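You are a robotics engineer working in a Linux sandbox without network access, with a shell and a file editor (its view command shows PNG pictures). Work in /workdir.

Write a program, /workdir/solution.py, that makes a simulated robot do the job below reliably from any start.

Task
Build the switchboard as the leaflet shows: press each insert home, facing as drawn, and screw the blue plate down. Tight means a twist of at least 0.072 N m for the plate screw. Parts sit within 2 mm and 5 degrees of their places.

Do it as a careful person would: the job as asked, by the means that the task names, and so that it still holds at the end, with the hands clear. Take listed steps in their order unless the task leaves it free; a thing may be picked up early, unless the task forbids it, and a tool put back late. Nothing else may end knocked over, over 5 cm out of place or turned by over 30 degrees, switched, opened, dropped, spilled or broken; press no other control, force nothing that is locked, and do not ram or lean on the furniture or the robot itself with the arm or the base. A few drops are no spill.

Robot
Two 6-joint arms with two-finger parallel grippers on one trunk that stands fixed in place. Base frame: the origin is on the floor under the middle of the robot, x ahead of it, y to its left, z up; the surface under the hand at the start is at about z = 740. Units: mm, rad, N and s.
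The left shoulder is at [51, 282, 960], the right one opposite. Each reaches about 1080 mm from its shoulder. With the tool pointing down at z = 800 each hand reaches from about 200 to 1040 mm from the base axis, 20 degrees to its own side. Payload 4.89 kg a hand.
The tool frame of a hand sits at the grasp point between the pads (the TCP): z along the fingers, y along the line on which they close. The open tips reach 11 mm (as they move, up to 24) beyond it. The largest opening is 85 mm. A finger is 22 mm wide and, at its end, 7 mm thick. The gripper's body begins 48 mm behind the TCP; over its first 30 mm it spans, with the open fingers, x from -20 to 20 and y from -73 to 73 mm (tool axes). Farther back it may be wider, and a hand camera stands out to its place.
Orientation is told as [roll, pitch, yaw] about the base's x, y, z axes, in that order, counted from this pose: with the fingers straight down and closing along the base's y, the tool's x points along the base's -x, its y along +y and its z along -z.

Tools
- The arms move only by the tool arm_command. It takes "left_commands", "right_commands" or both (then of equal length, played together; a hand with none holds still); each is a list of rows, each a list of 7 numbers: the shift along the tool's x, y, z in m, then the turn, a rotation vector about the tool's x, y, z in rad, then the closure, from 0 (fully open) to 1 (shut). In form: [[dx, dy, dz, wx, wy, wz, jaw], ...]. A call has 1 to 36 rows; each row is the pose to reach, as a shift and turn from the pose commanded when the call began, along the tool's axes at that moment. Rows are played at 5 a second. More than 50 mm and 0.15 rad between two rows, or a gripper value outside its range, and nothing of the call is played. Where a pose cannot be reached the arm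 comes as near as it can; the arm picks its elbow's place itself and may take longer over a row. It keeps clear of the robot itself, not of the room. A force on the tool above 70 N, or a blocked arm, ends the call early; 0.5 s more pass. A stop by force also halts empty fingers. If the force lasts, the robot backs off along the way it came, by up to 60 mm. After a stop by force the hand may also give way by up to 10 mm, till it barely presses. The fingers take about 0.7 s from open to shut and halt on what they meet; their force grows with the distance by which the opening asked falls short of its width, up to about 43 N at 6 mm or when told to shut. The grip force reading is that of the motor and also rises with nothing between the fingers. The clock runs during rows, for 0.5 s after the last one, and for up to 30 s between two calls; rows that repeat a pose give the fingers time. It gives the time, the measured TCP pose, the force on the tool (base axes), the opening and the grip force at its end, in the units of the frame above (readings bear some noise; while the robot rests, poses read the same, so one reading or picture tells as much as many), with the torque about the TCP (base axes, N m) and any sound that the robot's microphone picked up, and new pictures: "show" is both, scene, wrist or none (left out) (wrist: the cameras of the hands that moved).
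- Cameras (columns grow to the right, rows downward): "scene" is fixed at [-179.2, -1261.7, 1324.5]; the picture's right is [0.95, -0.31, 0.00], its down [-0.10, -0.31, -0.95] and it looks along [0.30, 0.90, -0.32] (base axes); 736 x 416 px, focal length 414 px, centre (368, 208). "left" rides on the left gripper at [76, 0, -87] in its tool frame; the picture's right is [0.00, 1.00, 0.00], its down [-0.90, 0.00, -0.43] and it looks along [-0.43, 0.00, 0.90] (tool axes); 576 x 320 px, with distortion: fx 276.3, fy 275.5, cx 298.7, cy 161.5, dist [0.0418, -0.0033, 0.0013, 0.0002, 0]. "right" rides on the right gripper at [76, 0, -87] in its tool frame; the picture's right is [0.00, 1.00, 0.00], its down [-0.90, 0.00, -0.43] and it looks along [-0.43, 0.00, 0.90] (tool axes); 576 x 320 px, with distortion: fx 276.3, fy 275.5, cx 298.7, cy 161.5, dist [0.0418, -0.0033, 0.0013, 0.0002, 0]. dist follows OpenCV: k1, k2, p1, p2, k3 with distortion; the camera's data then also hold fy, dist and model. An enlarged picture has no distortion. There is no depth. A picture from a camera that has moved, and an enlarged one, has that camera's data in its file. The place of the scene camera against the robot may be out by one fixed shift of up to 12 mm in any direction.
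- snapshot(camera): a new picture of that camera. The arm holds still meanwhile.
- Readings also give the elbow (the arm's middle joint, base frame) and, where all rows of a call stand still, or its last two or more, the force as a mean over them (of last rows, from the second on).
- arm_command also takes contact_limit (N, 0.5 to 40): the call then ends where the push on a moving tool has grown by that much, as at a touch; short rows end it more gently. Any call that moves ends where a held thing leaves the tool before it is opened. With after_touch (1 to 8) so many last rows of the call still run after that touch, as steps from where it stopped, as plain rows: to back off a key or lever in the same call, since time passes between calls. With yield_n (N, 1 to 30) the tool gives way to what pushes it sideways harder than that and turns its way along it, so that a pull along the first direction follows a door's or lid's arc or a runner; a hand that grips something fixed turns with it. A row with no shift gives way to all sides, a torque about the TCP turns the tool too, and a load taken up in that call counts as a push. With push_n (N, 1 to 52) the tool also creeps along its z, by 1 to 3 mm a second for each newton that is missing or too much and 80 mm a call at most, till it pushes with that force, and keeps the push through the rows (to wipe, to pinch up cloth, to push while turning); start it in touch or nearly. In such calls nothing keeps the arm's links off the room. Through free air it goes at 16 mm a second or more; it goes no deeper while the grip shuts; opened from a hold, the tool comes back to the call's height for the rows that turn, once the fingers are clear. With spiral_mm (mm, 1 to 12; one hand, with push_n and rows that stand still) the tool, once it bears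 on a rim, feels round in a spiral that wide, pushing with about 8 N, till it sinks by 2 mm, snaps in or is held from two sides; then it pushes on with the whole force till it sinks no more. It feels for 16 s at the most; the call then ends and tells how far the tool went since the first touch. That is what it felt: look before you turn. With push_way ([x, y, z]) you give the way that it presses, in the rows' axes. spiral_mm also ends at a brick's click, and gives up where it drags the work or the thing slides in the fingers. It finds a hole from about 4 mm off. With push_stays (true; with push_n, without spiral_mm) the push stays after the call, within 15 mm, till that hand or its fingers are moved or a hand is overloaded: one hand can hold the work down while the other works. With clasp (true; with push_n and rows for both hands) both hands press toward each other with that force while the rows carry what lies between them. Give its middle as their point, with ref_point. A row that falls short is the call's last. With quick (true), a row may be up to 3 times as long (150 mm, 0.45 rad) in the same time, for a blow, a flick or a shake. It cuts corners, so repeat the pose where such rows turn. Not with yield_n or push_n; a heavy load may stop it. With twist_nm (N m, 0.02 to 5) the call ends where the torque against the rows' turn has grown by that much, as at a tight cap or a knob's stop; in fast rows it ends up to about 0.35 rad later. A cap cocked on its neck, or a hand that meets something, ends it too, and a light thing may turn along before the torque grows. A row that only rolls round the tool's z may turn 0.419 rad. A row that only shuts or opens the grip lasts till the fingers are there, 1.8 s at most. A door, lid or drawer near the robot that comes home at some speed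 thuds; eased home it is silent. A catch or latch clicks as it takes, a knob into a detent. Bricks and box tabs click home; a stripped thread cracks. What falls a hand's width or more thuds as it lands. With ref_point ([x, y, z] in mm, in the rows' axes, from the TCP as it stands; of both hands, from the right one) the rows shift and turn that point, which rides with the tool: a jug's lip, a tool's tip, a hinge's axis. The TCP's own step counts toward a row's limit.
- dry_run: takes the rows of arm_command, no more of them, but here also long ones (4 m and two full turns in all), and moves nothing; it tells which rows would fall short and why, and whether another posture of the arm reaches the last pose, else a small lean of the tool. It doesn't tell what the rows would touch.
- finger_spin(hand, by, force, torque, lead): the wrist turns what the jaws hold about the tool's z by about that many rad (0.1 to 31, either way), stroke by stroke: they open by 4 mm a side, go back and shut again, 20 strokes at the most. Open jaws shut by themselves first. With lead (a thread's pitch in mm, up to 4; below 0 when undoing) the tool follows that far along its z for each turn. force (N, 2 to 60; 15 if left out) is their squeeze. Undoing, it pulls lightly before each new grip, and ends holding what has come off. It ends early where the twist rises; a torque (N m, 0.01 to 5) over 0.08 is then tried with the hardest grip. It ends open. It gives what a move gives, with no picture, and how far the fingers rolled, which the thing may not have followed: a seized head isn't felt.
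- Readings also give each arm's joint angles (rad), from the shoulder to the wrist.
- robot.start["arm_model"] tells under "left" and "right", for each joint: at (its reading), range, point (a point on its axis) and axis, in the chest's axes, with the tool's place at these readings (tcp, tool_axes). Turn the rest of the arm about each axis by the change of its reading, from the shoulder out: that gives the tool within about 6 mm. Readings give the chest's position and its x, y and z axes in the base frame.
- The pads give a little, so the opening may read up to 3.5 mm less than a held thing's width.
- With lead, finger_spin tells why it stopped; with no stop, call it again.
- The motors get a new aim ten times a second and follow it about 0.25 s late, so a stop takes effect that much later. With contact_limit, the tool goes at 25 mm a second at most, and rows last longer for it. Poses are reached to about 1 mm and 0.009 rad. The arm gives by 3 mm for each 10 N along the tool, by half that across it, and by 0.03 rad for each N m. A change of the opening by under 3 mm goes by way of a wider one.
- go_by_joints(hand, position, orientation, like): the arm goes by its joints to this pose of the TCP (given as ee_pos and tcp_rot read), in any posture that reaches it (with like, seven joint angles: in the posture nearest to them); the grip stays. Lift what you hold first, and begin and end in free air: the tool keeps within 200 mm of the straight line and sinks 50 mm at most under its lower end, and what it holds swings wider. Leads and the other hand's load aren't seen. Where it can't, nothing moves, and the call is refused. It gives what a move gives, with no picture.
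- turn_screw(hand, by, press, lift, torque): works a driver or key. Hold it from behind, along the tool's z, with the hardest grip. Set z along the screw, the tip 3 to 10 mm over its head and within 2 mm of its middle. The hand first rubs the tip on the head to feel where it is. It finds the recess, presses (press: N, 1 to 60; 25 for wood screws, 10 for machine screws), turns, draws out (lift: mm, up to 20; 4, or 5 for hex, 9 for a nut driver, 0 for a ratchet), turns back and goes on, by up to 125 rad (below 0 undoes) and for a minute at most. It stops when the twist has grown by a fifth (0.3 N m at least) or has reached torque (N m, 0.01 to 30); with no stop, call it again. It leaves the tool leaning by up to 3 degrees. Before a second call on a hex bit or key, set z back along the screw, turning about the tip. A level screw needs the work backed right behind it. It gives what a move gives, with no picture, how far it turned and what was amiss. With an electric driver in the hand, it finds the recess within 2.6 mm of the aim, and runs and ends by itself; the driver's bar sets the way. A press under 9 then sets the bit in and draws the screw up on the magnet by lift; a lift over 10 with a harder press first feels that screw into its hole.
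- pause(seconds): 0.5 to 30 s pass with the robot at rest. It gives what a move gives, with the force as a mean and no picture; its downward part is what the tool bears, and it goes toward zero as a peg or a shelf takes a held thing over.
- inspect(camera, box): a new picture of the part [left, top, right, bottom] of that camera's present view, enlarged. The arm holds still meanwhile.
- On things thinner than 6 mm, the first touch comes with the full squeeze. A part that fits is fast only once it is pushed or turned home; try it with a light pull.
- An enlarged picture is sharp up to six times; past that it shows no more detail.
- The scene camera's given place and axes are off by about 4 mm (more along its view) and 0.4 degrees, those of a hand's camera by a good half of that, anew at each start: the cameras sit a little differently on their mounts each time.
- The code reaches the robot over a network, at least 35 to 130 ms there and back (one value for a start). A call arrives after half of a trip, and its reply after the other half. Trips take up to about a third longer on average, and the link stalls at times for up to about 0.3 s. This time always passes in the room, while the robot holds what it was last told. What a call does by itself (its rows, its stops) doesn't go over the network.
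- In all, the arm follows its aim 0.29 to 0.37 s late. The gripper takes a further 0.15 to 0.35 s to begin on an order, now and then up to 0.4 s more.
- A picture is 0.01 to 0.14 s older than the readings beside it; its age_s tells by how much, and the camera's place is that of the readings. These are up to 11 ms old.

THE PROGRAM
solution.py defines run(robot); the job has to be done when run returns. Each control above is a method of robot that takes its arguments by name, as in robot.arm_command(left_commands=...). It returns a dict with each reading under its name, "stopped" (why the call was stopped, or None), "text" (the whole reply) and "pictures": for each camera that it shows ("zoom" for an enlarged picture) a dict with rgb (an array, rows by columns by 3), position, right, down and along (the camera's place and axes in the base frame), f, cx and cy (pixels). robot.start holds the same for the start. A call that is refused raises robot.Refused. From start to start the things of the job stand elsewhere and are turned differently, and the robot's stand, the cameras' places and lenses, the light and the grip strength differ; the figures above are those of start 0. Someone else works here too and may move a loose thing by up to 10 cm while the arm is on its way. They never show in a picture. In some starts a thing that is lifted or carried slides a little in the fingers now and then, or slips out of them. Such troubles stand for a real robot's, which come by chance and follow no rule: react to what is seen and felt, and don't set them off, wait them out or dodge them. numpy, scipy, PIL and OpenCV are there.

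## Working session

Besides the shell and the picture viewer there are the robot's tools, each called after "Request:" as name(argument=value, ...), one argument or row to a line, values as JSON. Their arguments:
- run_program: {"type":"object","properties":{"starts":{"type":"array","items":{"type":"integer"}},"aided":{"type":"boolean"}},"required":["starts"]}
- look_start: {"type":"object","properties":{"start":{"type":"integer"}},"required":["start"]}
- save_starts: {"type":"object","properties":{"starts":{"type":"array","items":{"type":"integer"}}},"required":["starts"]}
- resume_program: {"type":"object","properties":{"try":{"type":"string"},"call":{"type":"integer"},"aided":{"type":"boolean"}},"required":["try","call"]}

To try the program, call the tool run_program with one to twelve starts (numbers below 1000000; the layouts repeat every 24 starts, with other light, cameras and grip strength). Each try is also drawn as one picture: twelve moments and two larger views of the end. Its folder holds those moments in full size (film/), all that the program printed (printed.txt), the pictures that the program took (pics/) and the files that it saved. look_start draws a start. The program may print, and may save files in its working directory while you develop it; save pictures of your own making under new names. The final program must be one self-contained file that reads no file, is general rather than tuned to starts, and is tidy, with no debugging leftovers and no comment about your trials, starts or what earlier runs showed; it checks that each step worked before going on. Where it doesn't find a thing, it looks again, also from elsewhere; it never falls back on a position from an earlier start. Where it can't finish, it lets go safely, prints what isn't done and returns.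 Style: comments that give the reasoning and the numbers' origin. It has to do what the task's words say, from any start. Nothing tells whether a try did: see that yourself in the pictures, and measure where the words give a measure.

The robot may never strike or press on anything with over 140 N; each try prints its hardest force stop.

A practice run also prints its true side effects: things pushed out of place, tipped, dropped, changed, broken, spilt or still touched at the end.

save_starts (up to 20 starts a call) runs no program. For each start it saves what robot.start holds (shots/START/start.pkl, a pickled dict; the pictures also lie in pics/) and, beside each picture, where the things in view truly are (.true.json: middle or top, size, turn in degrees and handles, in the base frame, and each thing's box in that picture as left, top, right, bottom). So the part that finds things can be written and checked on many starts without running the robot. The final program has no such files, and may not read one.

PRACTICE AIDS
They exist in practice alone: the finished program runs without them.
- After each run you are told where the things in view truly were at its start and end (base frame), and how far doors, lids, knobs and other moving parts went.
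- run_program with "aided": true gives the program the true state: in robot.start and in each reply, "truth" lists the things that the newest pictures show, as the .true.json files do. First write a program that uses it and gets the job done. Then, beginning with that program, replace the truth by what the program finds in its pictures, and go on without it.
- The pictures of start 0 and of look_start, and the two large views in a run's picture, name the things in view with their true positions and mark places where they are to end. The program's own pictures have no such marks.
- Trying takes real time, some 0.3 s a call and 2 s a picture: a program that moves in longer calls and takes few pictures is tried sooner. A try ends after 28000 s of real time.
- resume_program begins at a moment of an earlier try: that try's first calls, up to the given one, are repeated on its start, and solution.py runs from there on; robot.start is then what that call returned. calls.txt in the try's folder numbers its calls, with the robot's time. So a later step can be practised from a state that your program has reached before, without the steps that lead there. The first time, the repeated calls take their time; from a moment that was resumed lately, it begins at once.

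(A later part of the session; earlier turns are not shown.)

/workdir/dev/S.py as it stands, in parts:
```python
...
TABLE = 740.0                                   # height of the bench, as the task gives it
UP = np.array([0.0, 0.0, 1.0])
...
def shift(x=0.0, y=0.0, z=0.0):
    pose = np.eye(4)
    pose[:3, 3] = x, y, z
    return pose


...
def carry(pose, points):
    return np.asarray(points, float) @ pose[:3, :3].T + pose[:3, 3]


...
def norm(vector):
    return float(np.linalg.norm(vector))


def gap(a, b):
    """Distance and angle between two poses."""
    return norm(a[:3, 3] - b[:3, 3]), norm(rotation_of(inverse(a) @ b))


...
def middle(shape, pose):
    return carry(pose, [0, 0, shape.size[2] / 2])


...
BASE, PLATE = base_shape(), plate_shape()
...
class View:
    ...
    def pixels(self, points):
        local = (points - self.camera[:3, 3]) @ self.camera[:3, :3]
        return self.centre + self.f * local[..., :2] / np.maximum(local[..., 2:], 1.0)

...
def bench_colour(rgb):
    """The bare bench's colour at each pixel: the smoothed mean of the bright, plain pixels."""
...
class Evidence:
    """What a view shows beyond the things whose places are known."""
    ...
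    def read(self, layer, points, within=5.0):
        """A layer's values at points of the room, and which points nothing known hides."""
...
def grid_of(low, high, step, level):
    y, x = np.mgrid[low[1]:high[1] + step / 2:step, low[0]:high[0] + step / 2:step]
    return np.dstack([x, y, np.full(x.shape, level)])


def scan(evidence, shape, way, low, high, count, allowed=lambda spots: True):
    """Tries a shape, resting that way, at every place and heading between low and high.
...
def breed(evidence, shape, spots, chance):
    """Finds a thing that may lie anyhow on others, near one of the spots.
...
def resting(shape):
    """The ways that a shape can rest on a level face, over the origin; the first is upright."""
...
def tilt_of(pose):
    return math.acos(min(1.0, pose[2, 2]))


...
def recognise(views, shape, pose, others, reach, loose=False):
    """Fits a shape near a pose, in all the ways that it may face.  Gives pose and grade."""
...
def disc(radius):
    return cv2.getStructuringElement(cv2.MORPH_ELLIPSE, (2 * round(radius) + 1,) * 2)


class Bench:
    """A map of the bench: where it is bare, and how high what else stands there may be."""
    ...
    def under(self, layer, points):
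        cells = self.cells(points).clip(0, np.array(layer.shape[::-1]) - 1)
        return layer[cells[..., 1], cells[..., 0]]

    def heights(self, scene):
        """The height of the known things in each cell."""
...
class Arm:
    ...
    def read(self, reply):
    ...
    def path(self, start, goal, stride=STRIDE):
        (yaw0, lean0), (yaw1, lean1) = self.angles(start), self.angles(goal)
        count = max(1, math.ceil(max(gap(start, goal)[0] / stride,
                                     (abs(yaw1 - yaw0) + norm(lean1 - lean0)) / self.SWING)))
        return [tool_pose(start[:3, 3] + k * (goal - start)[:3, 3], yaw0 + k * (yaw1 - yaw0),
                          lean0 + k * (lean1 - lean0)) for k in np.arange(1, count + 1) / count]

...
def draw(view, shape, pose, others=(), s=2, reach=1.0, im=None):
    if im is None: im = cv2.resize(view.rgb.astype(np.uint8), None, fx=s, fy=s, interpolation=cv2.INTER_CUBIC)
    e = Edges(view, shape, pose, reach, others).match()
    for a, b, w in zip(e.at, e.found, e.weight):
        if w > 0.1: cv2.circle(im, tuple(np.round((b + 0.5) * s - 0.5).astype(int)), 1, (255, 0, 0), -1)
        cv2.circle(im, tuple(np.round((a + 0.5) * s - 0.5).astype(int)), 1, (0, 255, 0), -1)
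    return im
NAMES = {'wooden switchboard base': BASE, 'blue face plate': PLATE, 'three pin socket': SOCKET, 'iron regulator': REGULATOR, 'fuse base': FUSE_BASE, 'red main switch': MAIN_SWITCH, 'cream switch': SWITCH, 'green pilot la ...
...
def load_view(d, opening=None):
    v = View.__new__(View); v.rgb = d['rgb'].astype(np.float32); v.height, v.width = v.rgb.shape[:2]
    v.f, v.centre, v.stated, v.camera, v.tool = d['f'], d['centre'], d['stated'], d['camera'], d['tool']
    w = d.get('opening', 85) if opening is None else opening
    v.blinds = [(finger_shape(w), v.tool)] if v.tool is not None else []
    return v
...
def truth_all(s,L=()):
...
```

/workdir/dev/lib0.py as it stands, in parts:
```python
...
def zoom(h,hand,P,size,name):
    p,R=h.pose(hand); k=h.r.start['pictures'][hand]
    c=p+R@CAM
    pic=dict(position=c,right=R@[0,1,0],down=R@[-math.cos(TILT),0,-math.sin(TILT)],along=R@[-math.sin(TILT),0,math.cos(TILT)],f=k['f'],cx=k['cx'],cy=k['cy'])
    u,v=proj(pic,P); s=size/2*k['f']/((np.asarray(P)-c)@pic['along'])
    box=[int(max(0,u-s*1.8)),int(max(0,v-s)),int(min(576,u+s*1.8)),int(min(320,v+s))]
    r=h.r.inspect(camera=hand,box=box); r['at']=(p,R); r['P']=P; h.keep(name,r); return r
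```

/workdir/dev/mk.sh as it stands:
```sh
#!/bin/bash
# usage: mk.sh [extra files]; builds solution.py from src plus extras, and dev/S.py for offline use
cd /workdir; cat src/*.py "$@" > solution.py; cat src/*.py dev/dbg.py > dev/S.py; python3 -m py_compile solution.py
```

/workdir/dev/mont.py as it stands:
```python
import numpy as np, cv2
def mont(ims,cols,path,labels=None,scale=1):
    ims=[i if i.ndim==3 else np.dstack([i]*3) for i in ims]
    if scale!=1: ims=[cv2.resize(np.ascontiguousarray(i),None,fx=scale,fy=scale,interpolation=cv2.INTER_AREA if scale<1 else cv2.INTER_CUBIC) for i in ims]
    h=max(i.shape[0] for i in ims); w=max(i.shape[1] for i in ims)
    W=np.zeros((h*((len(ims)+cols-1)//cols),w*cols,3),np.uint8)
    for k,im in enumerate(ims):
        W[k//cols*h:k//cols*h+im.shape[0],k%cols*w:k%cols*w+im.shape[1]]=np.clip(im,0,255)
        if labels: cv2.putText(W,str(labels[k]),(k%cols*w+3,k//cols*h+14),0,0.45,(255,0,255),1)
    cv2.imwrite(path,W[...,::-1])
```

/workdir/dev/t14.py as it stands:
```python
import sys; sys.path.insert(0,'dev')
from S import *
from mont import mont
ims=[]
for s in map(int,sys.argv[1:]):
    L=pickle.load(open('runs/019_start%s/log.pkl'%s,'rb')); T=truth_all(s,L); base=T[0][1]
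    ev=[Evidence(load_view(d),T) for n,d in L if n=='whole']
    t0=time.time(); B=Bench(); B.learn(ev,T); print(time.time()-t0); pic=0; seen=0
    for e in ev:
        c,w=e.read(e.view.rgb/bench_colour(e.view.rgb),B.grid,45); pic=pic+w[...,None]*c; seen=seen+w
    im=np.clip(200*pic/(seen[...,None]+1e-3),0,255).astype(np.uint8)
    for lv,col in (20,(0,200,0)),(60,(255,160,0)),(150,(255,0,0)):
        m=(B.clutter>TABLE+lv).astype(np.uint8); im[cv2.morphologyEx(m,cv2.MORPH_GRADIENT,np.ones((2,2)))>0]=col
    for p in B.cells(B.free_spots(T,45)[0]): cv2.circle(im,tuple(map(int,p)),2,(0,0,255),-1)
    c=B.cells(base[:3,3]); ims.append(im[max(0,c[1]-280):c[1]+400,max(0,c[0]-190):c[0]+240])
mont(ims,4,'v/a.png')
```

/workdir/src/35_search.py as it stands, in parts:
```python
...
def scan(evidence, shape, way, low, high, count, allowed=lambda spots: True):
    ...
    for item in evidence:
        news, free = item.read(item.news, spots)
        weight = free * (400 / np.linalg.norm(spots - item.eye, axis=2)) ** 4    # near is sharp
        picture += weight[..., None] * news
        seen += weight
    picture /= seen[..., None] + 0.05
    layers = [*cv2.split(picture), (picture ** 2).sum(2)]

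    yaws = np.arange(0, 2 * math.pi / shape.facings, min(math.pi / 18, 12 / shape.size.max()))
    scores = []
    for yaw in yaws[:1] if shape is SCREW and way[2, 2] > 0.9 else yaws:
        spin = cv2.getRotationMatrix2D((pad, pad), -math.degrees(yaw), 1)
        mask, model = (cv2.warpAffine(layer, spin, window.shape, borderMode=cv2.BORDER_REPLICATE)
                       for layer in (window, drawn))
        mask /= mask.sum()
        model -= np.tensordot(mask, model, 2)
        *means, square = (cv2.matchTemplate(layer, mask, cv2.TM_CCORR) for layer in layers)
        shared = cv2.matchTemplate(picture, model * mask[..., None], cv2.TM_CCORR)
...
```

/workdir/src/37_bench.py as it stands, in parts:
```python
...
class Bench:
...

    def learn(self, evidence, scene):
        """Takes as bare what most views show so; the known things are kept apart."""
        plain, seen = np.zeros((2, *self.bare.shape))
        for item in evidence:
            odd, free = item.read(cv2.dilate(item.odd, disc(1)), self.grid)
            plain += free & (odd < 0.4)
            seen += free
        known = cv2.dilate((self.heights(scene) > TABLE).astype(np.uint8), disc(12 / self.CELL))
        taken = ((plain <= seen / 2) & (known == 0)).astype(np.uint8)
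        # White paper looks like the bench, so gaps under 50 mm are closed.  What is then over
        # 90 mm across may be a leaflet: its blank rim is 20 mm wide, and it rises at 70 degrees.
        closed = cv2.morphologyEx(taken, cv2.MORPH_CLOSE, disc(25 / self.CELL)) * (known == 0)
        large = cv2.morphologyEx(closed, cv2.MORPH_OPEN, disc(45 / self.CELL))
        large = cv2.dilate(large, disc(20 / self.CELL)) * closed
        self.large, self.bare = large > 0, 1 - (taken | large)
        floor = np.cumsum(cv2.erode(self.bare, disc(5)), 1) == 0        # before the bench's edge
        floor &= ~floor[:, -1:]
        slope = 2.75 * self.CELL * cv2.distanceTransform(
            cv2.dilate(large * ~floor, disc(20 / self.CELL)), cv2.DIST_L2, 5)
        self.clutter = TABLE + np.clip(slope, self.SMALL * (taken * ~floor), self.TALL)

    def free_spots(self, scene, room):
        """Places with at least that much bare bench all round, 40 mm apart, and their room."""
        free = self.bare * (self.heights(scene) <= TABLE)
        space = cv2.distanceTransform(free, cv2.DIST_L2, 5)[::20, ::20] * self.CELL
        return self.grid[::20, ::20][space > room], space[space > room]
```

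```bash
cd /workdir && ls runs/004_start1 runs/004_start1/pics runs/005_start1/pics runs/006_start1/pics | head -80; cat dev/x1.py dev/x2.py | head -60
```

```text
runs/004_start1:
calls.txt
film
film.png
log.pkl
pics
printed.txt
solution.py

runs/004_start1/pics:
000_left.json
000_left.png
000_right.json
000_right.png
000_scene.json
000_scene.png
001_right.json
001_right.png
003_zoom.json
003_zoom.png
004_zoom.json
004_zoom.png
005_zoom.json
005_zoom.png
006_zoom.json
006_zoom.png
007_zoom.json
007_zoom.png
008_zoom.json
008_zoom.png
009_zoom.json
009_zoom.png
010_right.json
010_right.png
012_zoom.json
012_zoom.png
013_zoom.json
013_zoom.png

runs/005_start1/pics:
000_left.json
000_left.png
000_right.json
000_right.png
000_scene.json
000_scene.png
001_right.json
001_right.png
002_zoom.json
002_zoom.png
003_zoom.json
003_zoom.png
004_zoom.json
004_zoom.png
005_zoom.json
005_zoom.png
006_zoom.json
006_zoom.png
007_zoom.json
007_zoom.png
008_zoom.json
008_zoom.png
009_zoom.json
009_zoom.png
010_zoom.json
010_zoom.png
011_zoom.json
011_zoom.png
012_zoom.json
012_zoom.png
013_zoom.json
013_zoom.png
018_zoom.json
018_zoom.png
019_zoom.json
019_zoom.png
020_zoom.json
020_zoom.png
023_zoom.json
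023_zoom.png

LOG=[]
def keep(name,view,**k):
    LOG.append((name,dict(rgb=view.rgb.astype(np.uint8),f=view.f,centre=view.centre,stated=view.stated,camera=view.camera,tool=view.tool,**k)))
    pickle.dump(LOG,open('log.pkl','wb'))
def brief(a,tag):
    extra=[l for l in a.reply['text'].split('\n') if not l.startswith(('left_','right_','chest','t:','right joints','left joints'))]
    print(tag,a.pose[:3,3],'F',a.force,'T',a.torque,'w',a.opening,a.reply[a.side+'_finger_force'],extra)
def cal(a,base):
    views=[];c=carry(base,[0,0,RIM]); b0=a.posture(tool_pose(c,0))[1]
    for az,sl,d in ((0,0.1,260),(0,0.55,240),(1.5,0.35,300),(2.7,0.3,250),(-1.5,0.35,300)):
        p=a.aim(c,b0+az,sl,d)
        if a.reaches(p): a.move(p,rest=3); views.append(a.look(corners(BASE,base),15))
    base,m=calibrate(a,views,BASE,base); print('cal',a.side,P6(a.fix),P6(base),m,len(views)); return base
def run(robot):
    T=true_things(robot.start['truth'])
    L,R=Arm(robot,'left'),Arm(robot,'right')
    print(L.span,L.offset,L.link,L.hand,L.posture(L.pose),R.posture(R.pose))
    R.move(tool_pose([450,-560,1050],0))
    base=cal(L,T[0][1]); a=L
    for (sh,p),(_,seat),off in ((T[2],INSERTS[0],(0,0)),(T[7],INSERTS[5],(0.8,0)),(T[6],INSERTS[4],(0,1.2)),(T[10],INSERTS[6],(-1.6,0))):
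        yaw=wrap(2*yaw_of(p))/2
        held=pick(a,sh,p,yaw,8.5)
        goal=base@seat@shift(*off)@inverse(held)
        a.move(shift(z=80)@goal,rest=3); v=a.look(); b,m=fit([v],BASE,base,(30,30,1,1e-4,1e-4,1),others=[(sh,v.tool@held)]); keep('over',v); print('base',P6(b),m)
        goal=b@seat@shift(*off)@inverse(held)
        a.move(shift(z=16)@goal,stride=20); a.settle(shift(z=16)@goal); keep('hover',a.look())
        for i in range(22):
            a.play([shift(z=-1)@a.pose]*2); brief(a,'down %s'%(a.pose[:3,3]-goal[:3,3]))
            if a.force[2]>30: break
        keep('in',a.look())
        a.move(shift(z=a.force[2]*0.3)@a.pose); brief(a,'eased')
        a.grip(WIDE+6); brief(a,'open'); a.move(shift(z=80)@a.pose,rest=3)
        v=a.look(corners(sh,b@seat),10); q,m=fit([v],sh,b@seat,(3,3,3,1e-3,1e-3,0.1),others=[(BASE,b)]); print('seated',P6(inverse(b@seat)@q),m); keep('done',v)
```

```bash
cd /workdir && python3 -c "
import sys; sys.path.insert(0,'dev')
from mont import mont
import cv2,glob
F=sorted(glob.glob('runs/004_start1/pics/*zoom.png'))
mont([cv2.imread(f)[...,::-1] for f in F],3,'v/a.png',[f[-12:] for f in F],0.6)
"
```

```text
(no output)
```

View /workdir/v/a.png

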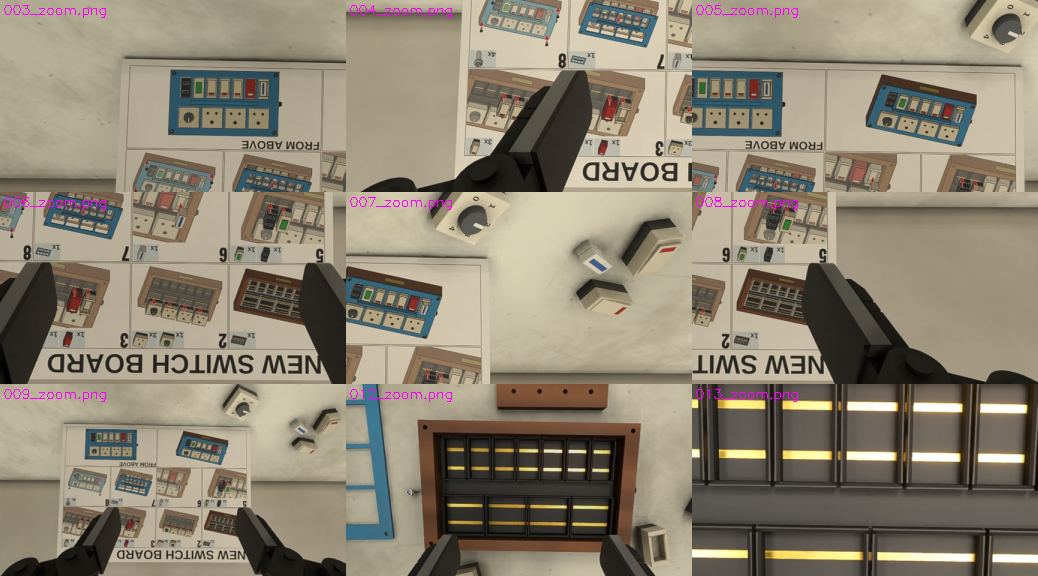

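```bash
cd /workdir && sed -n 1,200p dev/x8.py | grep -n "twist\|rows(" ; cat dev/x9.py; cat runs/016_start49/out.txt | tail -40 | cut -c1-260
```

```text
1:def rows(a,items,**o):
40:            t0=a.reply['t']; rows(a,it,twist_nm=0.06); a.reply['stopped'] and print('  strokes',i,round(a.reply['t']-t0),a.pose[:3,3]-P(0)[:3,3],round(wrap(yaw-yaw_of(a.pose)),2),a.opening,a.force,a.torque,rest_of(a.reply))
45:            rows(a,[(P(f),1) for f in np.arange(-0.5,0.61,0.1)],twist_nm=tw); print('   ',tw,round(wrap(yaw-yaw_of(a.pose)),2),a.pose[2,3]-z0,a.opening,a.reply['right_finger_force'],a.force,a.torque[2],heard(a),bool(a.reply['stopped']))
def rows(a,items,**o):
    back=inverse(a.pose)
    R=[[*map(float,(back@p)[:3,3]/1000),*map(float,rotation_of(back@p)),float(j)] for p,j in items]
    a.jaw=items[-1][1]
    return a.read(a.robot.arm_command(**{a.side+'_commands':R},**o))
def run(robot):
    L,a=resumed(robot,1,([0]*6,[-0.19,-0.19,-4.28,-0.32,0.27,-0.16]))
    c=a.pose[:3,3].copy(); yaw=yaw_of(a.pose)+0.6; P=lambda phi:tool_pose(c,yaw-phi); print(c,a.opening)
    tip=c-[0,0,25]
    for step,n in (0.02,3),(0.1,3),(0.03,2):
        a.grip(13); a.move(P(-0.5)); a.grip(0); out=[a.torque[2]]
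        for k in range(10):
            rows(a,[(a.pose@turn(z=step*(j+1)),1) for j in range(n)] if k<3 or step<0.1 else [(a.pose,1)]); out.append(a.torque[2])
        print(step,np.array(out),round(a.pose[2,3]-c[2],1))
    for tw in 0.07,0.08,0.09,0.1,0.12,0.14:
        out=[]
        for k in range(3):
            a.grip(13); a.move(P(-0.5))
            rows(a,[(a.pose,1)]*2+[(a.pose@turn(z=0.05*(j+1)),1) for j in range(16)],twist_nm=tw); out.append((round(wrap(yaw-yaw_of(a.pose))+0.5,2),a.torque[2]))
        print(tw,np.array(out).ravel())
    for tq in 0.08,0.1,0.12,0.2:
        a.grip(13); a.move(P(-0.3)); t0=a.reply['t']
        a.read(robot.finger_spin(hand='right',by=0.6,lead=0.8,torque=tq,force=40)); print(tq,round(a.reply['t']-t0),round(wrap(yaw-yaw_of(a.pose)),2),a.pose[:3,3]-c,a.opening,rest_of(a.reply))
    a.move(shift(z=60)@a.pose); a.move(a.aim(tip,math.radians(40),0.9,130),rest=3); keep('side',a.look([tip,tip+[0,0,10]],15)); print([t for t in robot.snapshot(camera='right')['truth'] if 'screw' in t['name']])
    0.12 0.6 0.7999999999999545 8.9 32.7 [0.2 0.2 1.2] 0.01 [] False
    0.15 0.59 0.7999999999999545 8.9 32.5 [-0.8 -0.7  0.3] 0.0 [] False
    0.18 0.6 0.09999999999990905 8.7 31.8 [-1.1 -0.4 -0.8] 0.0 [] False
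    0.22 0.6 1.0 8.6 31.8 [ 0.6 -0.6 -0.1] 0.02 [] False
    0.3 0.6 0.8999999999999773 8.7 32.0 [-1.3 -3.7  2.7] 0.01 [] False

screw [ 434.49 -218.03  740.47    0.      0.      0.  ] 0.9416666666666667
  servo (0.3, -1) grip 9.2 [ 0.2  0.1 -0.2]
held [ 1.59  0.15 37.34] 0.6031746031746031
base [ 591.14 -133.23  740.88    0.      0.    -90.29] 0.5393258426966292
  servo (0.77, 1)   touch [0.17 1.7  0.23] [-0.4 -0.3  3.1]
  spiral 5 1.3 [-0.56  2.72  8.53] [ 0.5 -0.6  0.8] ['the right tool went since the first touch: [-0.3, 1.4, -8.3]', 'stopped in row 6 (right hand): it sank and bears again, or is held from two sides; the commanded pose is now the measured one']
  open 12.9 -8.426046403822397 [ 0.5  0.  -0.7]
  tips on plate -0.9810645071308954 [-1.7 -0.5  5.6]
  strokes 14 2 [-0.5 -0.1 -0.7] 0.59 12.8 [-0.3  0.5  0.5] [ 0.    0.   -0.02] ['stopped in row 6 (right hand): the torque grew by the amount asked; the commanded pose is now the measured one']
    0.08 -0.52 0.39999999999997726 8.9 31.4 [-0.2  0.   0.4] -0.04 [] True
    0.1 0.6 0.0 8.9 31.8 [ 0.   0.1 -1. ] 0.13 [] False
    0.12 0.6 1.1000000000000227 8.8 31.5 [0.5 0.3 0.5] 0.03 [] False
    0.15 -0.45 -0.10000000000002274 8.8 31.9 [-0.4 -1.4  1.8] -0.13 [] True
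    0.18 0.6 1.1000000000000227 8.7 31.6 [ 1.4 -0.4 -0.3] -0.02 [] False
    0.22 0.6 0.0 8.7 31.7 [-1.1 -0.6  3.6] 0.13 [] False
    0.3 0.59 0.10000000000002274 8.8 32.2 [-2.4  1.4  0.2] 0.15 [] False

screw [511.3   82.11 740.47  -0.    -0.    -0.  ] 0.8739495798319328
  servo (0.11, -2) grip 9.0 [ 0.5 -0.2 -0.9]
held [ 1.21  1.02 37.47] 0.4915254237288136
base [ 593.12 -131.17  740.83    0.      0.    -90.67] 0.9382716049382716
  servo (0.45, 0)   touch [0.8  0.96 2.72] [-0.2  0.3  0.5]
  spiral 18 1.3 [-0.11 -3.14  9.  ] [2.1 0.5 1.5] ['the right tool went since the first touch: [-2.3, -3.1, -0.8]']
  open 12.8 -10.313467054346347 [0.1 0.3 0.1]
  tips on plate -0.6410803723009622 [-2.1 -0.6  5.4]
  strokes 1 1 [ 0.6 -0.1 -0.1] -0.59 8.7 [-1.3 -0.6 -0.3] [ 0.01 -0.02  0.03] ['stopped in row 3 (right hand): the torque grew by the amount asked; the commanded pose is now the measured one']
    0.08 0.6 1.1000000000000227 8.9 32.2 [ 0.5 -0.4 -0.7] -0.02 [] False
    0.1 0.6 0.39999999999997726 9.0 31.9 [-0.6 -1.  -0.4] 0.02 [] False
    0.12 0.6 1.5 8.7 32.0 [ 0.3 -0.1 -0.4] 0.01 [] False
    0.15 0.6 0.6000000000000227 8.7 31.6 [ 0.  -0.8 -0.4] 0.04 [] False
    0.18 0.6 0.7000000000000455 8.8 32.4 [-0.9  0.2 -1. ] 0.02 [] False
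    0.22 0.6 0.7000000000000455 8.6 31.9 [0.4 0.9 0.1] 0.03 [] False
    0.3 0.6 0.3000000000000682 8.7 32.1 [-0.9  0.8 -1.8] 0.01 [] False
```

```bash
cd /workdir && cat > dev/t15.py <<'E'
import sys; sys.path.insert(0,'dev')
from S import *
for s in (0,6,14,19,20,21):
    L=pickle.load(open('runs/019_start%s/log.pkl'%s,'rb')); T=truth_all(s,L); base=T[0][1]
    V=[load_view(d) for n,d in L if n=='first']; t0=time.time()
    ev=[Evidence(v,[]) for v in V]
    for sh in BASE,PLATE:
        P=scan(ev,sh,shift(z=TABLE),np.array([350,-650]),np.array([1150,650]),3); t1=time.time(); out=[]
        tr=[p for a,p in T if a is sh][0]
        for p,c in P:
            r=[recognise([v],sh,p,[],12) for v in V]; q,g=max(r,key=lambda r:r[1])
            out.append('%.2f %s (%.0f %.0f|%.0f %.0f)'%(c,['%.2f'%x[1] for x in r],gap(p,tr)[0],math.degrees(gap(p,tr)[1]),gap(q,tr)[0],math.degrees(gap(q,tr)[1])))
        print(s,sh.name,round(t1-t0,1),round(time.time()-t1,1),out); t0=time.time()
E
dev/mk.sh; python3 dev/t15.py
```

```text
0 base 5.2 1.6 ["0.57 ['0.99', '0.99'] (3 3|4 1)", "0.44 ['0.00', '0.05'] (515 168|530 171)", "0.41 ['0.00', '0.08'] (520 167|515 174)"]
0 plate 5.4 1.4 ["0.89 ['0.00', '0.97'] (6 2|5 1)", "0.33 ['0.00', '0.36'] (119 5|120 0)", "0.33 ['0.00', '0.31'] (107 1|114 1)"]
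6 base 4.3 1.3 ["0.54 ['0.93', '0.99'] (7 176|5 0)", "0.42 ['0.00', '0.03'] (506 85|508 83)", "0.30 ['0.03', '0.00'] (657 173|669 7)"]
6 plate 3.4 1.2 ["0.75 ['0.00', '0.90'] (6 1|6 1)", "0.32 ['0.00', '0.32'] (112 2|113 0)", "0.29 ['0.00', '0.02'] (121 179|127 180)"]
14 base 3.9 1.1 ["0.42 ['0.00', '0.08'] (565 147|581 29)", "0.41 ['0.00', '0.09'] (472 150|474 150)", "0.39 ['0.00', '0.11'] (392 150|405 150)"]
14 plate 4.6 1.4 ["0.89 ['0.00', '0.97'] (8 1|2 0)", "0.34 ['0.00', '0.20'] (125 178|129 0)", "0.32 ['0.66', '0.35'] (106 3|108 1)"]
19 base 4.7 1.7 ["0.63 ['0.99', '1.00'] (0 0|4 1)", "0.45 ['0.00', '0.09'] (579 73|570 76)", "0.36 ['0.00', '0.15'] (404 82|391 98)"]
19 plate 3.5 0.8 ["0.67 ['0.00', '0.96'] (2 0|4 1)", "0.31 ['0.00', '0.31'] (106 3|118 179)", "0.30 ['0.00', '0.00'] (114 5|114 5)"]
20 base 4.7 1.4 ["0.65 ['0.66', '0.99'] (17 1|5 0)", "0.48 ['0.00', '0.22'] (463 20|473 163)", "0.44 ['0.18', '0.00'] (660 108|655 72)"]
20 plate 3.8 0.4 ["0.37 ['0.00', '0.93'] (13 1|5 0)"]
21 base 4.3 1.6 ["0.62 ['0.00', '0.09'] (509 179|497 2)", "0.57 ['0.95', '0.95'] (6 1|4 0)", "0.44 ['0.00', '0.06'] (600 178|608 2)"]
21 plate 3.5 2.0 ["0.89 ['0.99', '0.97'] (7 1|5 0)", "0.32 ['0.00', '0.17'] (125 1|133 0)", "0.29 ['0.44', '0.30'] (105 4|115 0)"]
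```

```bash
cd /workdir && python3 - <<'E'
import sys; sys.path.insert(0,'dev')
from S import *
from mont import mont
ims=[]
for s in (14,20):
    L=pickle.load(open('runs/019_start%s/log.pkl'%s,'rb')); T=truth_all(s,L); base=T[0][1]
    V=[load_view(d) for n,d in L if n=='first']
    for v in V:
        ims.append(v.rgb); ims.append(np.clip(160*v.rgb/bench_colour(v.rgb),0,255))
mont(ims,4,'v/a.png',scale=0.5)
E
```

```text
(no output)
```

View /workdir/v/a.png

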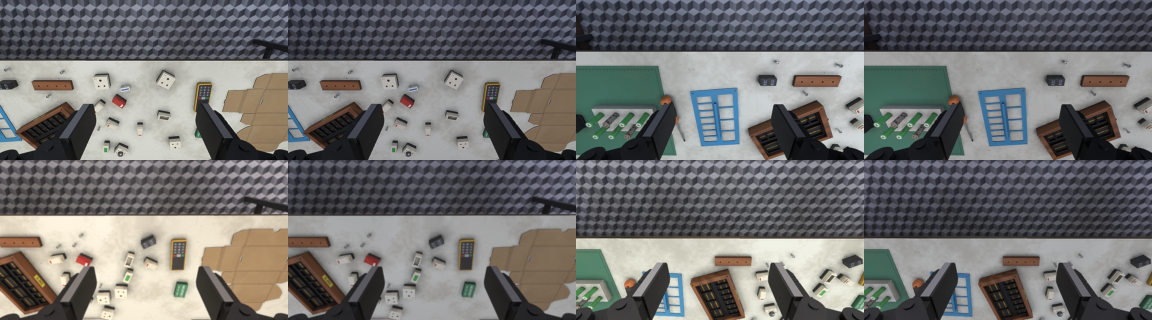

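```bash
cd /workdir && cat > dev/t16.py <<'E'
import sys; sys.path.insert(0,'dev')
from S import *
from mont import mont
BY={s.name:s for s in NAMES.values()}; INV={v:k for k,v in NAMES.items()}
ims=[];lab=[]; chance=np.random.default_rng(0); B=Bench()
for s in map(int,sys.argv[1:]):
    L=pickle.load(open('runs/019_start%s/log.pkl'%s,'rb')); T=truth_all(s,L)
    D=[d for n,d in L if n=='drop']; C=[d for n,d in L if n=='close']
    for i in range(0,len(D),3):
        sh=BY[D[i]['shape']]; hint=D[i]['hint']; V=[load_view(d) for d in D[i:i+3]]
        old=[c for c in C if c['shape']==sh.name][0]['pose']
        T=[t for t in T if not(t[0] is sh and gap(t[1],old)[0]<3)]
        tr=[t for t in D[i]['truth'] if t['name']==INV[sh] and all(norm(np.array(t['centre'][:2])-p[:2,3])>3 for a,p in T if a is sh)]
        b,g=recognise(V,BASE,T[0][1],[],8); 
        if g>0.5: T[0]=(BASE,b)
        t0=time.time(); ev=[Evidence(v,T) for v in V]; out=[]
        for way in resting(sh):
            for p,c in scan(ev,sh,shift(z=TABLE)@way,hint[:2]-150,hint[:2]+150,2): out.append((*recognise(V,sh,p,T,4),'s%.2f'%c))
        t1=time.time()
        if max([o[1] for o in out]+[0])<0.6:
            H=cv2.dilate(B.heights(T),disc(3)); spots=grid_of(hint[:2]-150,hint[:2]+150,4,TABLE); spots[...,2]=B.under(H,spots)
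            odd=seen=0
            for e in ev:
                o,f=e.read(e.odd,spots+UP*min(sh.size)/2); odd=odd+o*f; seen=seen+f
            sp=spots[odd>0.6*seen+0.1]
            if len(sp):
                for p in breed(ev,sh,sp,chance): out.append((*recognise(V,sh,p,T,3,True),'b'))
        out.sort(key=lambda o:-o[1])
        print(s,sh.name[:8],tr and tr[0]['centre'],'%.1f %.1f'%(t1-t0,time.time()-t1),[(o[2],round(o[1],2),*map(int,middle(sh,o[0])),int(math.degrees(tilt_of(o[0])))) for o in out[:3]])
        p=out[0][0]; T.append((sh,p))
        c=np.array(tr[0]['centre']) if tr else middle(sh,p)
        for v in V[:2]:
            im=draw(v,sh,p,[],s=2); u=(v.pixels(c)*2).astype(int); im=cv2.copyMakeBorder(im,70,70,70,70,0); u=u.clip(0,[1151,639]); ims.append(im[u[1]:u[1]+140,u[0]:u[0]+140]); lab.append('%d %s %.2f'%(s,sh.name[:4],out[0][1]))
mont(ims,10,'v/%s.png'%('a' if sys.argv[1]=='0' else 'b'),lab)
E
python3 dev/t16.py 0 6 14 > v/o1.txt 2>&1 & python3 dev/t16.py 19 20 21 > v/o2.txt 2>&1; wait; cat v/o1.txt v/o2.txt | sed 's/np.float64//g'
```

```text
0 charging [708.0, 62.0, 751.0] 4.1 0.0 [('s0.77', (0.6), 707, 62, 750, 90), ('s0.78', (0.55), 705, 64, 754, 180), ('s0.72', (0.25), 701, 57, 761, 90)]
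0 socket [727.0, -56.0, 779.0] 19.4 19.4 [('b', (0.99), 727, -54, 778, 1), ('b', (0.99), 727, -54, 778, 1), ('b', (0.99), 727, -54, 778, 1)]
0 pilot la [880.0, 161.0, 751.0] 4.7 12.7 [('b', (0.47), 879, 161, 750, 90), ('b', (0.47), 879, 161, 750, 90), ('s0.87', (0.46), 879, 161, 750, 90)]
0 fuse bri [643.0, -49.0, 747.0] 6.7 0.0 [('s0.48', (0.6), 643, -48, 746, 90), ('s0.53', (0.46), 747, -110, 751, 180), ('s0.56', (0.43), 701, 58, 746, 90)]
6 cream sw [770.0, 68.0, 751.0] 9.4 0.0 [('s0.90', (0.6), 769, 68, 752, 90), ('s0.78', (0.43), 754, 69, 753, 180), ('s0.84', (0.25), 764, 68, 762, 90)]
6 main swi [790.0, -65.0, 781.0] 9.3 11.5 [('b', (0.93), 789, -64, 782, 0), ('b', (0.93), 789, -64, 782, 0), ('b', (0.5), 787, -65, 784, 27)]
6 pilot la [910.0, 85.0, 751.0] 4.3 0.0 [('s0.88', (0.6), 909, 85, 751, 90), ('s0.62', (0.31), 906, 70, 762, 90), ('s0.83', (0.31), 905, 83, 762, 90)]
6 socket [763.0, -124.0, 779.0] 18.8 19.1 [('b', (0.99), 761, -123, 780, 1), ('b', (0.99), 761, -123, 780, 1), ('b', (0.99), 761, -123, 780, 1)]
6 screw [574.0, -110.0, 743.0] 3.1 0.0 [('s0.91', (0.73), 572, -110, 744, 81), ('s0.79', (0.67), 659, -66, 750, 0), ('s0.79', (0.37), 572, -108, 749, 0)]
14 socket [671.0, 231.0, 755.0] 12.2 0.0 [('s0.72', (0.97), 670, 229, 754, 0), ('s0.55', (0.54), 740, 350, 753, 180), ('s0.81', (0.48), 552, 85, 762, 90)]
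14 cream sw [851.0, 84.0, 751.0] 7.5 0.0 [('s0.60', (0.95), 839, 30, 757, 0), ('s0.90', (0.6), 849, 82, 751, 90), ('s0.72', (0.48), 852, 97, 753, 180)]
19 screw [639.0, -169.0, 743.0] 3.4 0.0 [('s0.78', (0.7), 638, -169, 743, 81), ('s0.67', (0.37), 632, -173, 750, 0), ('s0.60', (0.25), 602, -97, 743, 81)]
19 cream sw [600.0, 105.0, 773.0] 8.8 13.8 [('b', (0.92), 598, 104, 773, 80), ('b', (0.92), 598, 104, 773, 80), ('s0.52', (0.59), 609, 103, 751, 90)]
19 regulato [583.0, 49.0, 783.0] 20.9 18.4 [('b', (0.93), 581, 48, 783, 0), ('b', (0.93), 581, 48, 783, 0), ('b', (0.93), 581, 48, 783, 0)]
19 fuse bas [803.0, 152.0, 751.0] 5.4 0.0 [('s0.87', (0.6), 803, 167, 750, 90), ('s0.69', (0.42), 798, 164, 755, 180), ('s0.48', (0.32), 817, 164, 755, 180)]
20 cream sw [902.0, 209.0, 751.0] 8.6 0.0 [('s0.78', (0.89), 901, 208, 752, 90), ('s0.73', (0.5), 801, 388, 749, 90), ('s0.49', (0.36), 791, 354, 751, 180)]
20 charging [691.0, 223.0, 751.0] 3.9 0.0 [('s0.87', (0.6), 690, 222, 751, 90), ('s0.60', (0.52), 631, 121, 754, 180), ('s0.82', (0.46), 693, 224, 754, 180)]
21 main swi [706.0, 258.0, 751.0] 9.6 0.0 [('s0.94', (0.82), 706, 258, 751, 90), ('s0.67', (0.31), 694, 258, 761, 90), ('s0.46', (0.31), 700, 272, 752, 180)]
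21 cream sw [743.0, -78.0, 776.0] 8.7 0.0 [('s0.42', (0.6), 663, 77, 753, 180), ('s0.37', (0.54), 617, 23, 752, 180), ('s0.54', (0.48), 622, 15, 750, 90)]
21 screw [713.0, 190.0, 743.0] 3.5 0.0 [('s0.85', (0.84), 712, 191, 743, 81), ('s0.74', (0.54), 797, 129, 750, 0), ('s0.76', (0.42), 711, 193, 750, 0)]
21 socket [684.0, 10.0, 779.0] 20.0 18.3 [('b', (0.99), 683, 11, 779, 0), ('b', (0.99), 683, 11, 779, 0), ('b', (0.99), 683, 11, 779, 0)]
21 pilot la [677.0, 282.0, 751.0] 3.7 12.3 [('s0.69', (0.48), 459, 366, 750, 90), ('s0.79', (0.41), 446, 181, 762, 90), ('s0.81', (0.38), 481, 181, 762, 90)]
```

View /workdir/v/b.png

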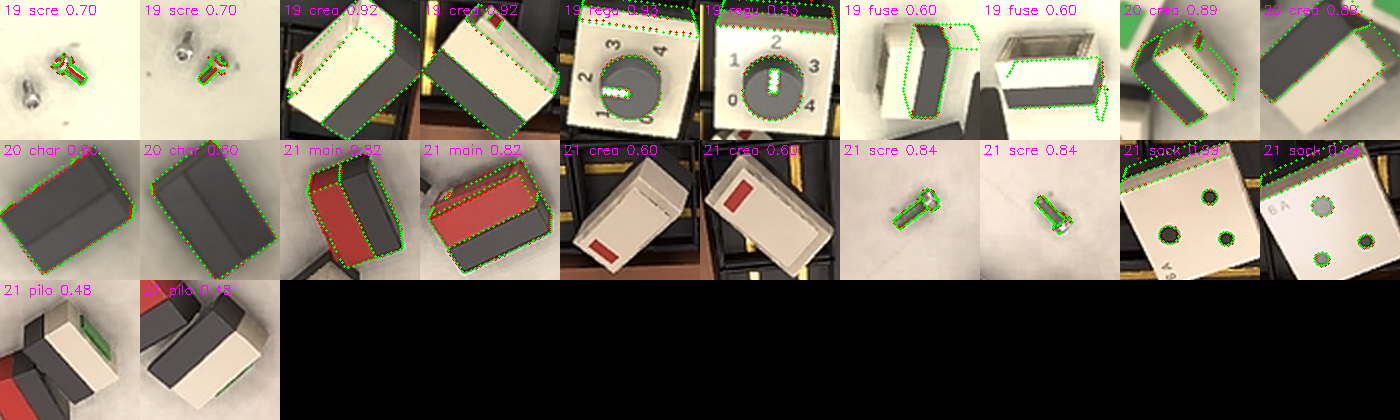

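View /workdir/v/a.png

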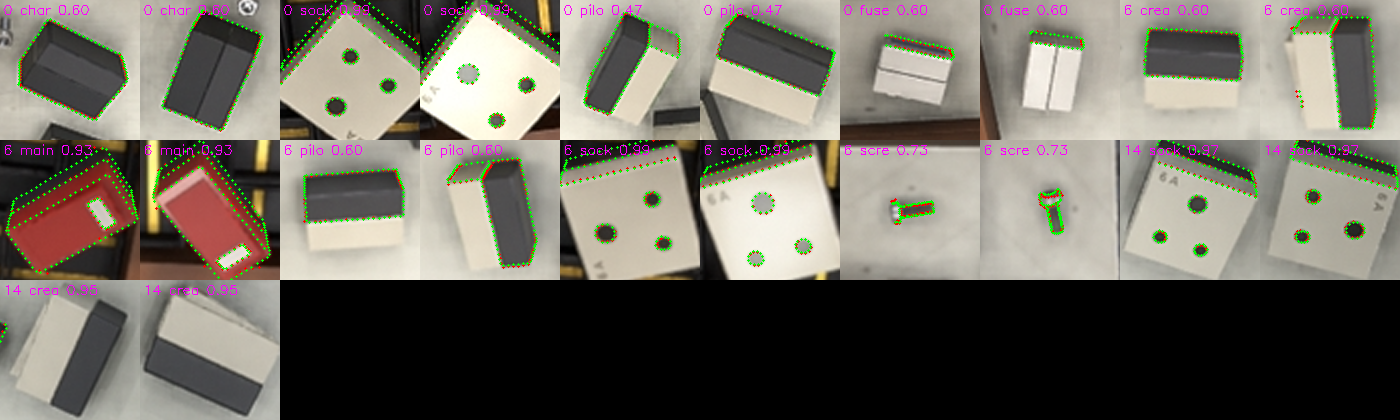

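```bash
cd /workdir && python3 - <<'E'
import re
p='src/35_search.py'; s=open(p).read()
s=s.replace("""    yaws = np.arange(0, 2 * math.pi / shape.facings, min(math.pi / 18, 12 / shape.size.max()))
""","""    facings = shape.facings if abs(way[2, 2]) > 0.9 else 1
    yaws = np.arange(0, 2 * math.pi / facings, min(math.pi / 18, 12 / shape.size.max()))
""")
open(p,'w').write(s)
p='src/37_bench.py'; s=open(p).read()
a=s.index("    def learn("); b=s.index("    def free_spots(")
s=s[:a]+'''    def learn(self, evidence, scene, middle_x):
        """Takes as bare what most views show so; the known things are kept apart."""
        plain, seen = np.zeros((2, *self.bare.shape))
        for item in evidence:
            odd, free = item.read(cv2.dilate(item.odd, disc(1)), self.grid)
            plain += free & (odd < 0.4)
            seen += free
        unknown = 1 - cv2.dilate((self.heights(scene) > TABLE).astype(np.uint8),
                                 disc(12 / self.CELL))
        taken = (plain <= seen / 2) * unknown
        # White paper looks like the bench, but its print shifts from view to view.  So what is
        # odd in any view is joined over gaps of 50 mm; if 110 mm across, it may be a leaflet.
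        joined = cv2.morphologyEx(taken | (plain < seen) * unknown, cv2.MORPH_CLOSE,
                                  disc(25 / self.CELL)) * unknown
        large = cv2.morphologyEx(joined, cv2.MORPH_OPEN, disc(55 / self.CELL))
        large = cv2.dilate(large, disc(25 / self.CELL)) * joined
        self.large, self.bare = large > 0, 1 - (taken | large)
        # Leaflets stand at the back and rise at 70 degrees from a blank rim 20 mm wide.
        back = self.grid[..., 0] > middle_x
        slope = 2.75 * self.CELL * cv2.distanceTransform(
            cv2.dilate(large * back, disc(20 / self.CELL)), cv2.DIST_L2, 5)
        floor = (np.cumsum(cv2.erode(self.bare, disc(5)), 1) == 0) & ~back  # before the bench
        self.clutter = TABLE + np.clip(slope, self.SMALL * (1 - self.bare) * ~floor, self.TALL)

'''+s[b:]
open(p,'w').write(s)
E
sed -i 's/B.learn(ev,T)/B.learn(ev,T,base[0,3])/; s/mont(ims,4,/mont(ims,3,/' dev/t14.py; dev/mk.sh; python3 dev/t14.py 0 6 14 19 20 21
```

```text
1.9475760459899902
1.519073247909546
1.4771084785461426
1.6427006721496582
1.486124038696289
1.5654170513153076
```

View /workdir/v/a.png

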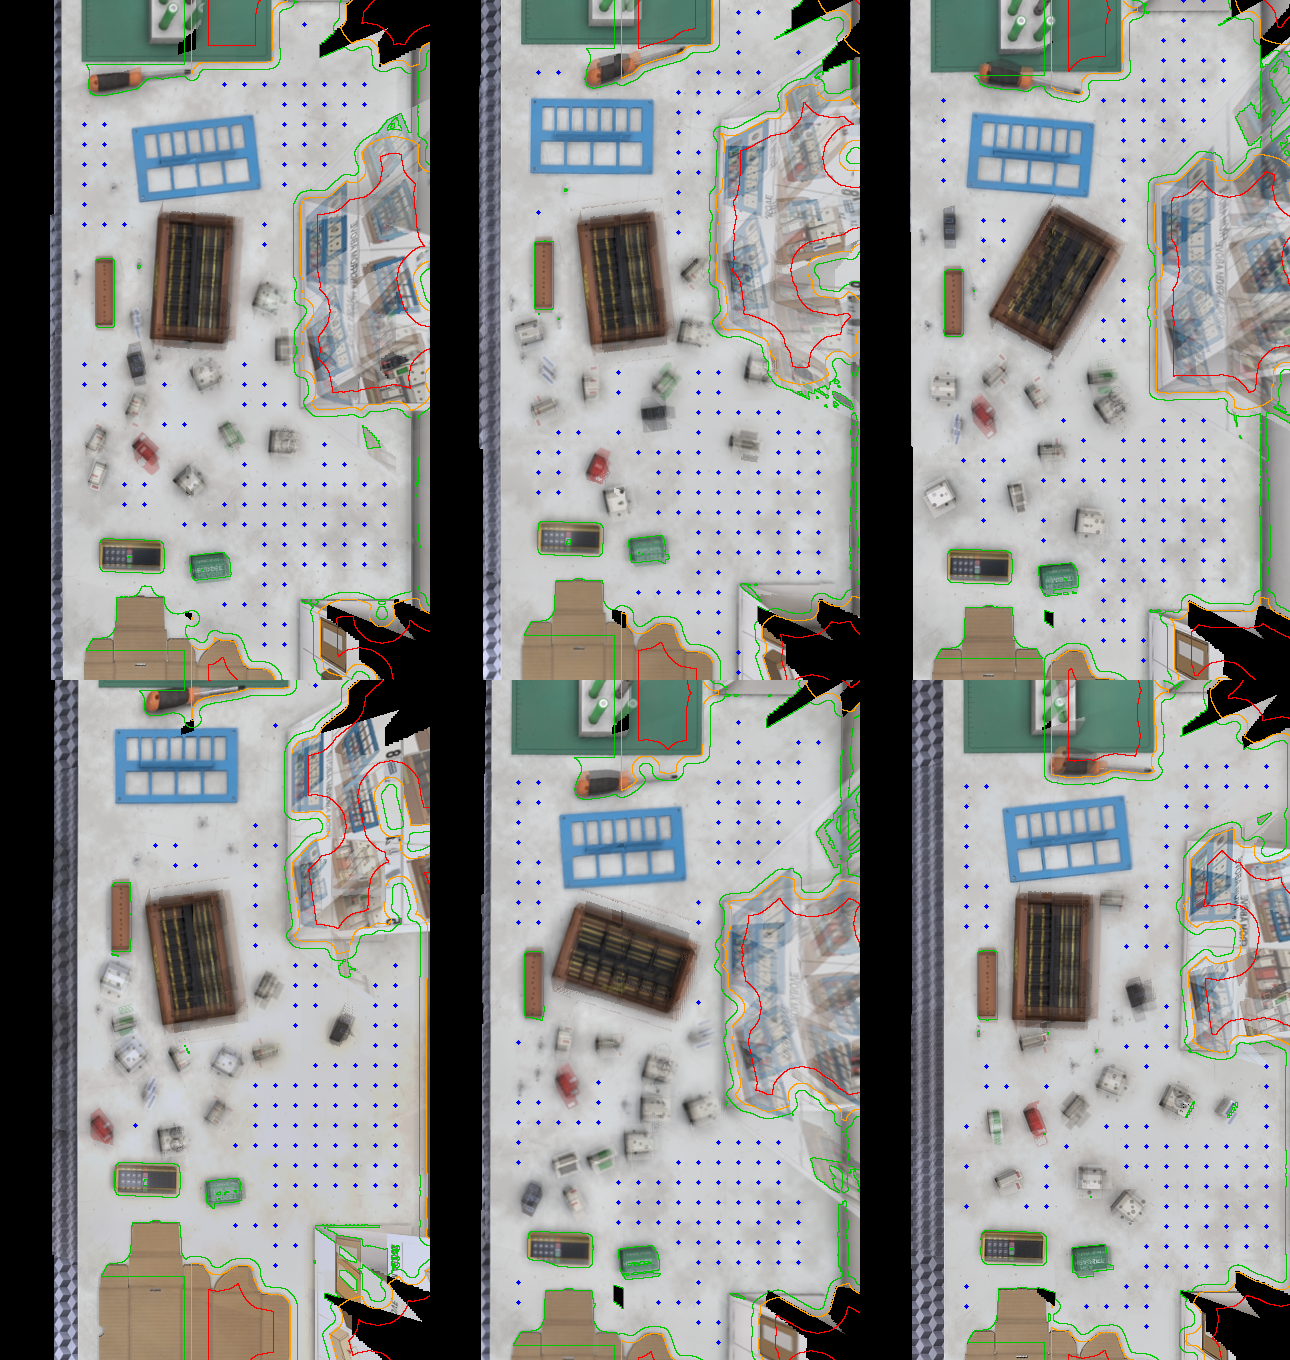

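```bash
cd /workdir && cat > src/37_bench.py <<'E'


# ---------------------------------------------------------------------------- the bench's map

def disc(radius):
    return cv2.getStructuringElement(cv2.MORPH_ELLIPSE, (2 * round(radius) + 1,) * 2)


class Bench:
    """A map of the bench: where it is bare, and how high what else stands there may be."""

    CELL, LOW, HIGH = 2.0, np.array([100.0, -1000.0]), np.array([1500.0, 1000.0])
    SMALL, TALL = 28.0, 275.0                   # heights taken for small things, and for a leaflet

    def __init__(self):
        self.grid = grid_of(self.LOW, self.HIGH, self.CELL, TABLE)
        self.bare = np.zeros(self.grid.shape[:2], np.uint8)
        self.large = self.bare > 0              # where large things are, or no bench at all
        self.clutter = np.full(self.bare.shape, TABLE + self.TALL, np.float32)

    def cells(self, points):
        return np.rint((points[..., :2] - self.LOW) / self.CELL).astype(np.int32)

    def under(self, layer, points):
        cells = self.cells(points).clip(0, np.array(layer.shape[::-1]) - 1)
        return layer[cells[..., 1], cells[..., 0]]

    def grown(self, layer, by):
        """The layer spread by that many mm; below 0 it shrinks."""
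        return (cv2.dilate if by > 0 else cv2.erode)(layer, disc(abs(by) / self.CELL))

    def heights(self, scene):
        """The height of the known things in each cell."""
        pieces = []
        for shape, pose in scene:
            boxes = [*shape.blocks[:, :6], *([x - r, y - r, low, x + r, y + r, top]
                                             for x, y, r, low, top in shape.rods[:, :5])]
            pieces += [carry(pose, list(itertools.product(*np.reshape(box, (2, 3)).T)))
                       for box in boxes]
        layer = np.full(self.bare.shape, TABLE, np.float32)
        for piece in sorted(pieces, key=lambda piece: piece[:, 2].max()):
            cv2.fillConvexPoly(layer, cv2.convexHull(self.cells(piece)), piece[:, 2].max())
        return layer

    def learn(self, evidence, scene):
        """Takes as bare what most views show so; the known things are kept apart."""
        plain, seen = np.zeros((2, *self.bare.shape))
        for item in evidence:
            odd, free = item.read(cv2.dilate(item.odd, disc(1)), self.grid)
            plain += free & (odd < 0.4)
            seen += free
        known = self.grown((self.heights(scene) > TABLE).astype(np.uint8), 12)
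        taken, mixed = (plain <= seen / 2) * (1 - known), (plain < seen) * (1 - known)
        # White paper looks like the bench, but its print shifts from view to view.  So what is
        # odd in any view is joined over gaps of 50 mm; if 110 mm across, it is a large thing.
        joined = self.grown(self.grown(taken | mixed, 25), -25) * (1 - known)
        large = self.grown(self.grown(joined, -55), 80) * joined
        self.large, self.bare = large > 0, 1 - (taken | large)
        # A mat or the floor is odd in all views.  Other large things are taken for leaflets,
        # which have a blank rim 25 mm wide and lean back at 70 degrees, clear of the parts.
        flat = self.grown(self.grown((plain == 0) * (1 - known), -40), 120)
        upright = self.grown(self.grown(large * (1 - flat), 60), -35)
        upright[:, np.flatnonzero(known.any(0))[-1] + round(150 / self.CELL):] = 1   # the wall
        upright *= np.cumsum(known[:, ::-1], 1)[:, ::-1] == 0
        rise = 2.75 * self.CELL * np.cumsum(np.maximum.accumulate(upright, 1), 1)
        self.clutter = TABLE + np.clip(rise, self.SMALL * (1 - self.bare), self.TALL)

    def free_spots(self, scene, room):
        """Places with at least that much bare bench all round, 40 mm apart, and their room."""
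        free = self.bare * (np.maximum(self.heights(scene), self.clutter) <= TABLE)
        space = cv2.distanceTransform(free, cv2.DIST_L2, 5)[::20, ::20] * self.CELL
        return self.grid[::20, ::20][space > room], space[space > room]
E
sed -i 's/B.learn(ev,T,base\[0,3\])/B.learn(ev,T)/' dev/t14.py; dev/mk.sh; python3 dev/t14.py 0 6 14 19 20 21
```

```text
2.8061587810516357
2.985898971557617
2.718179702758789
2.6465988159179688
2.770277261734009
2.6327919960021973
```

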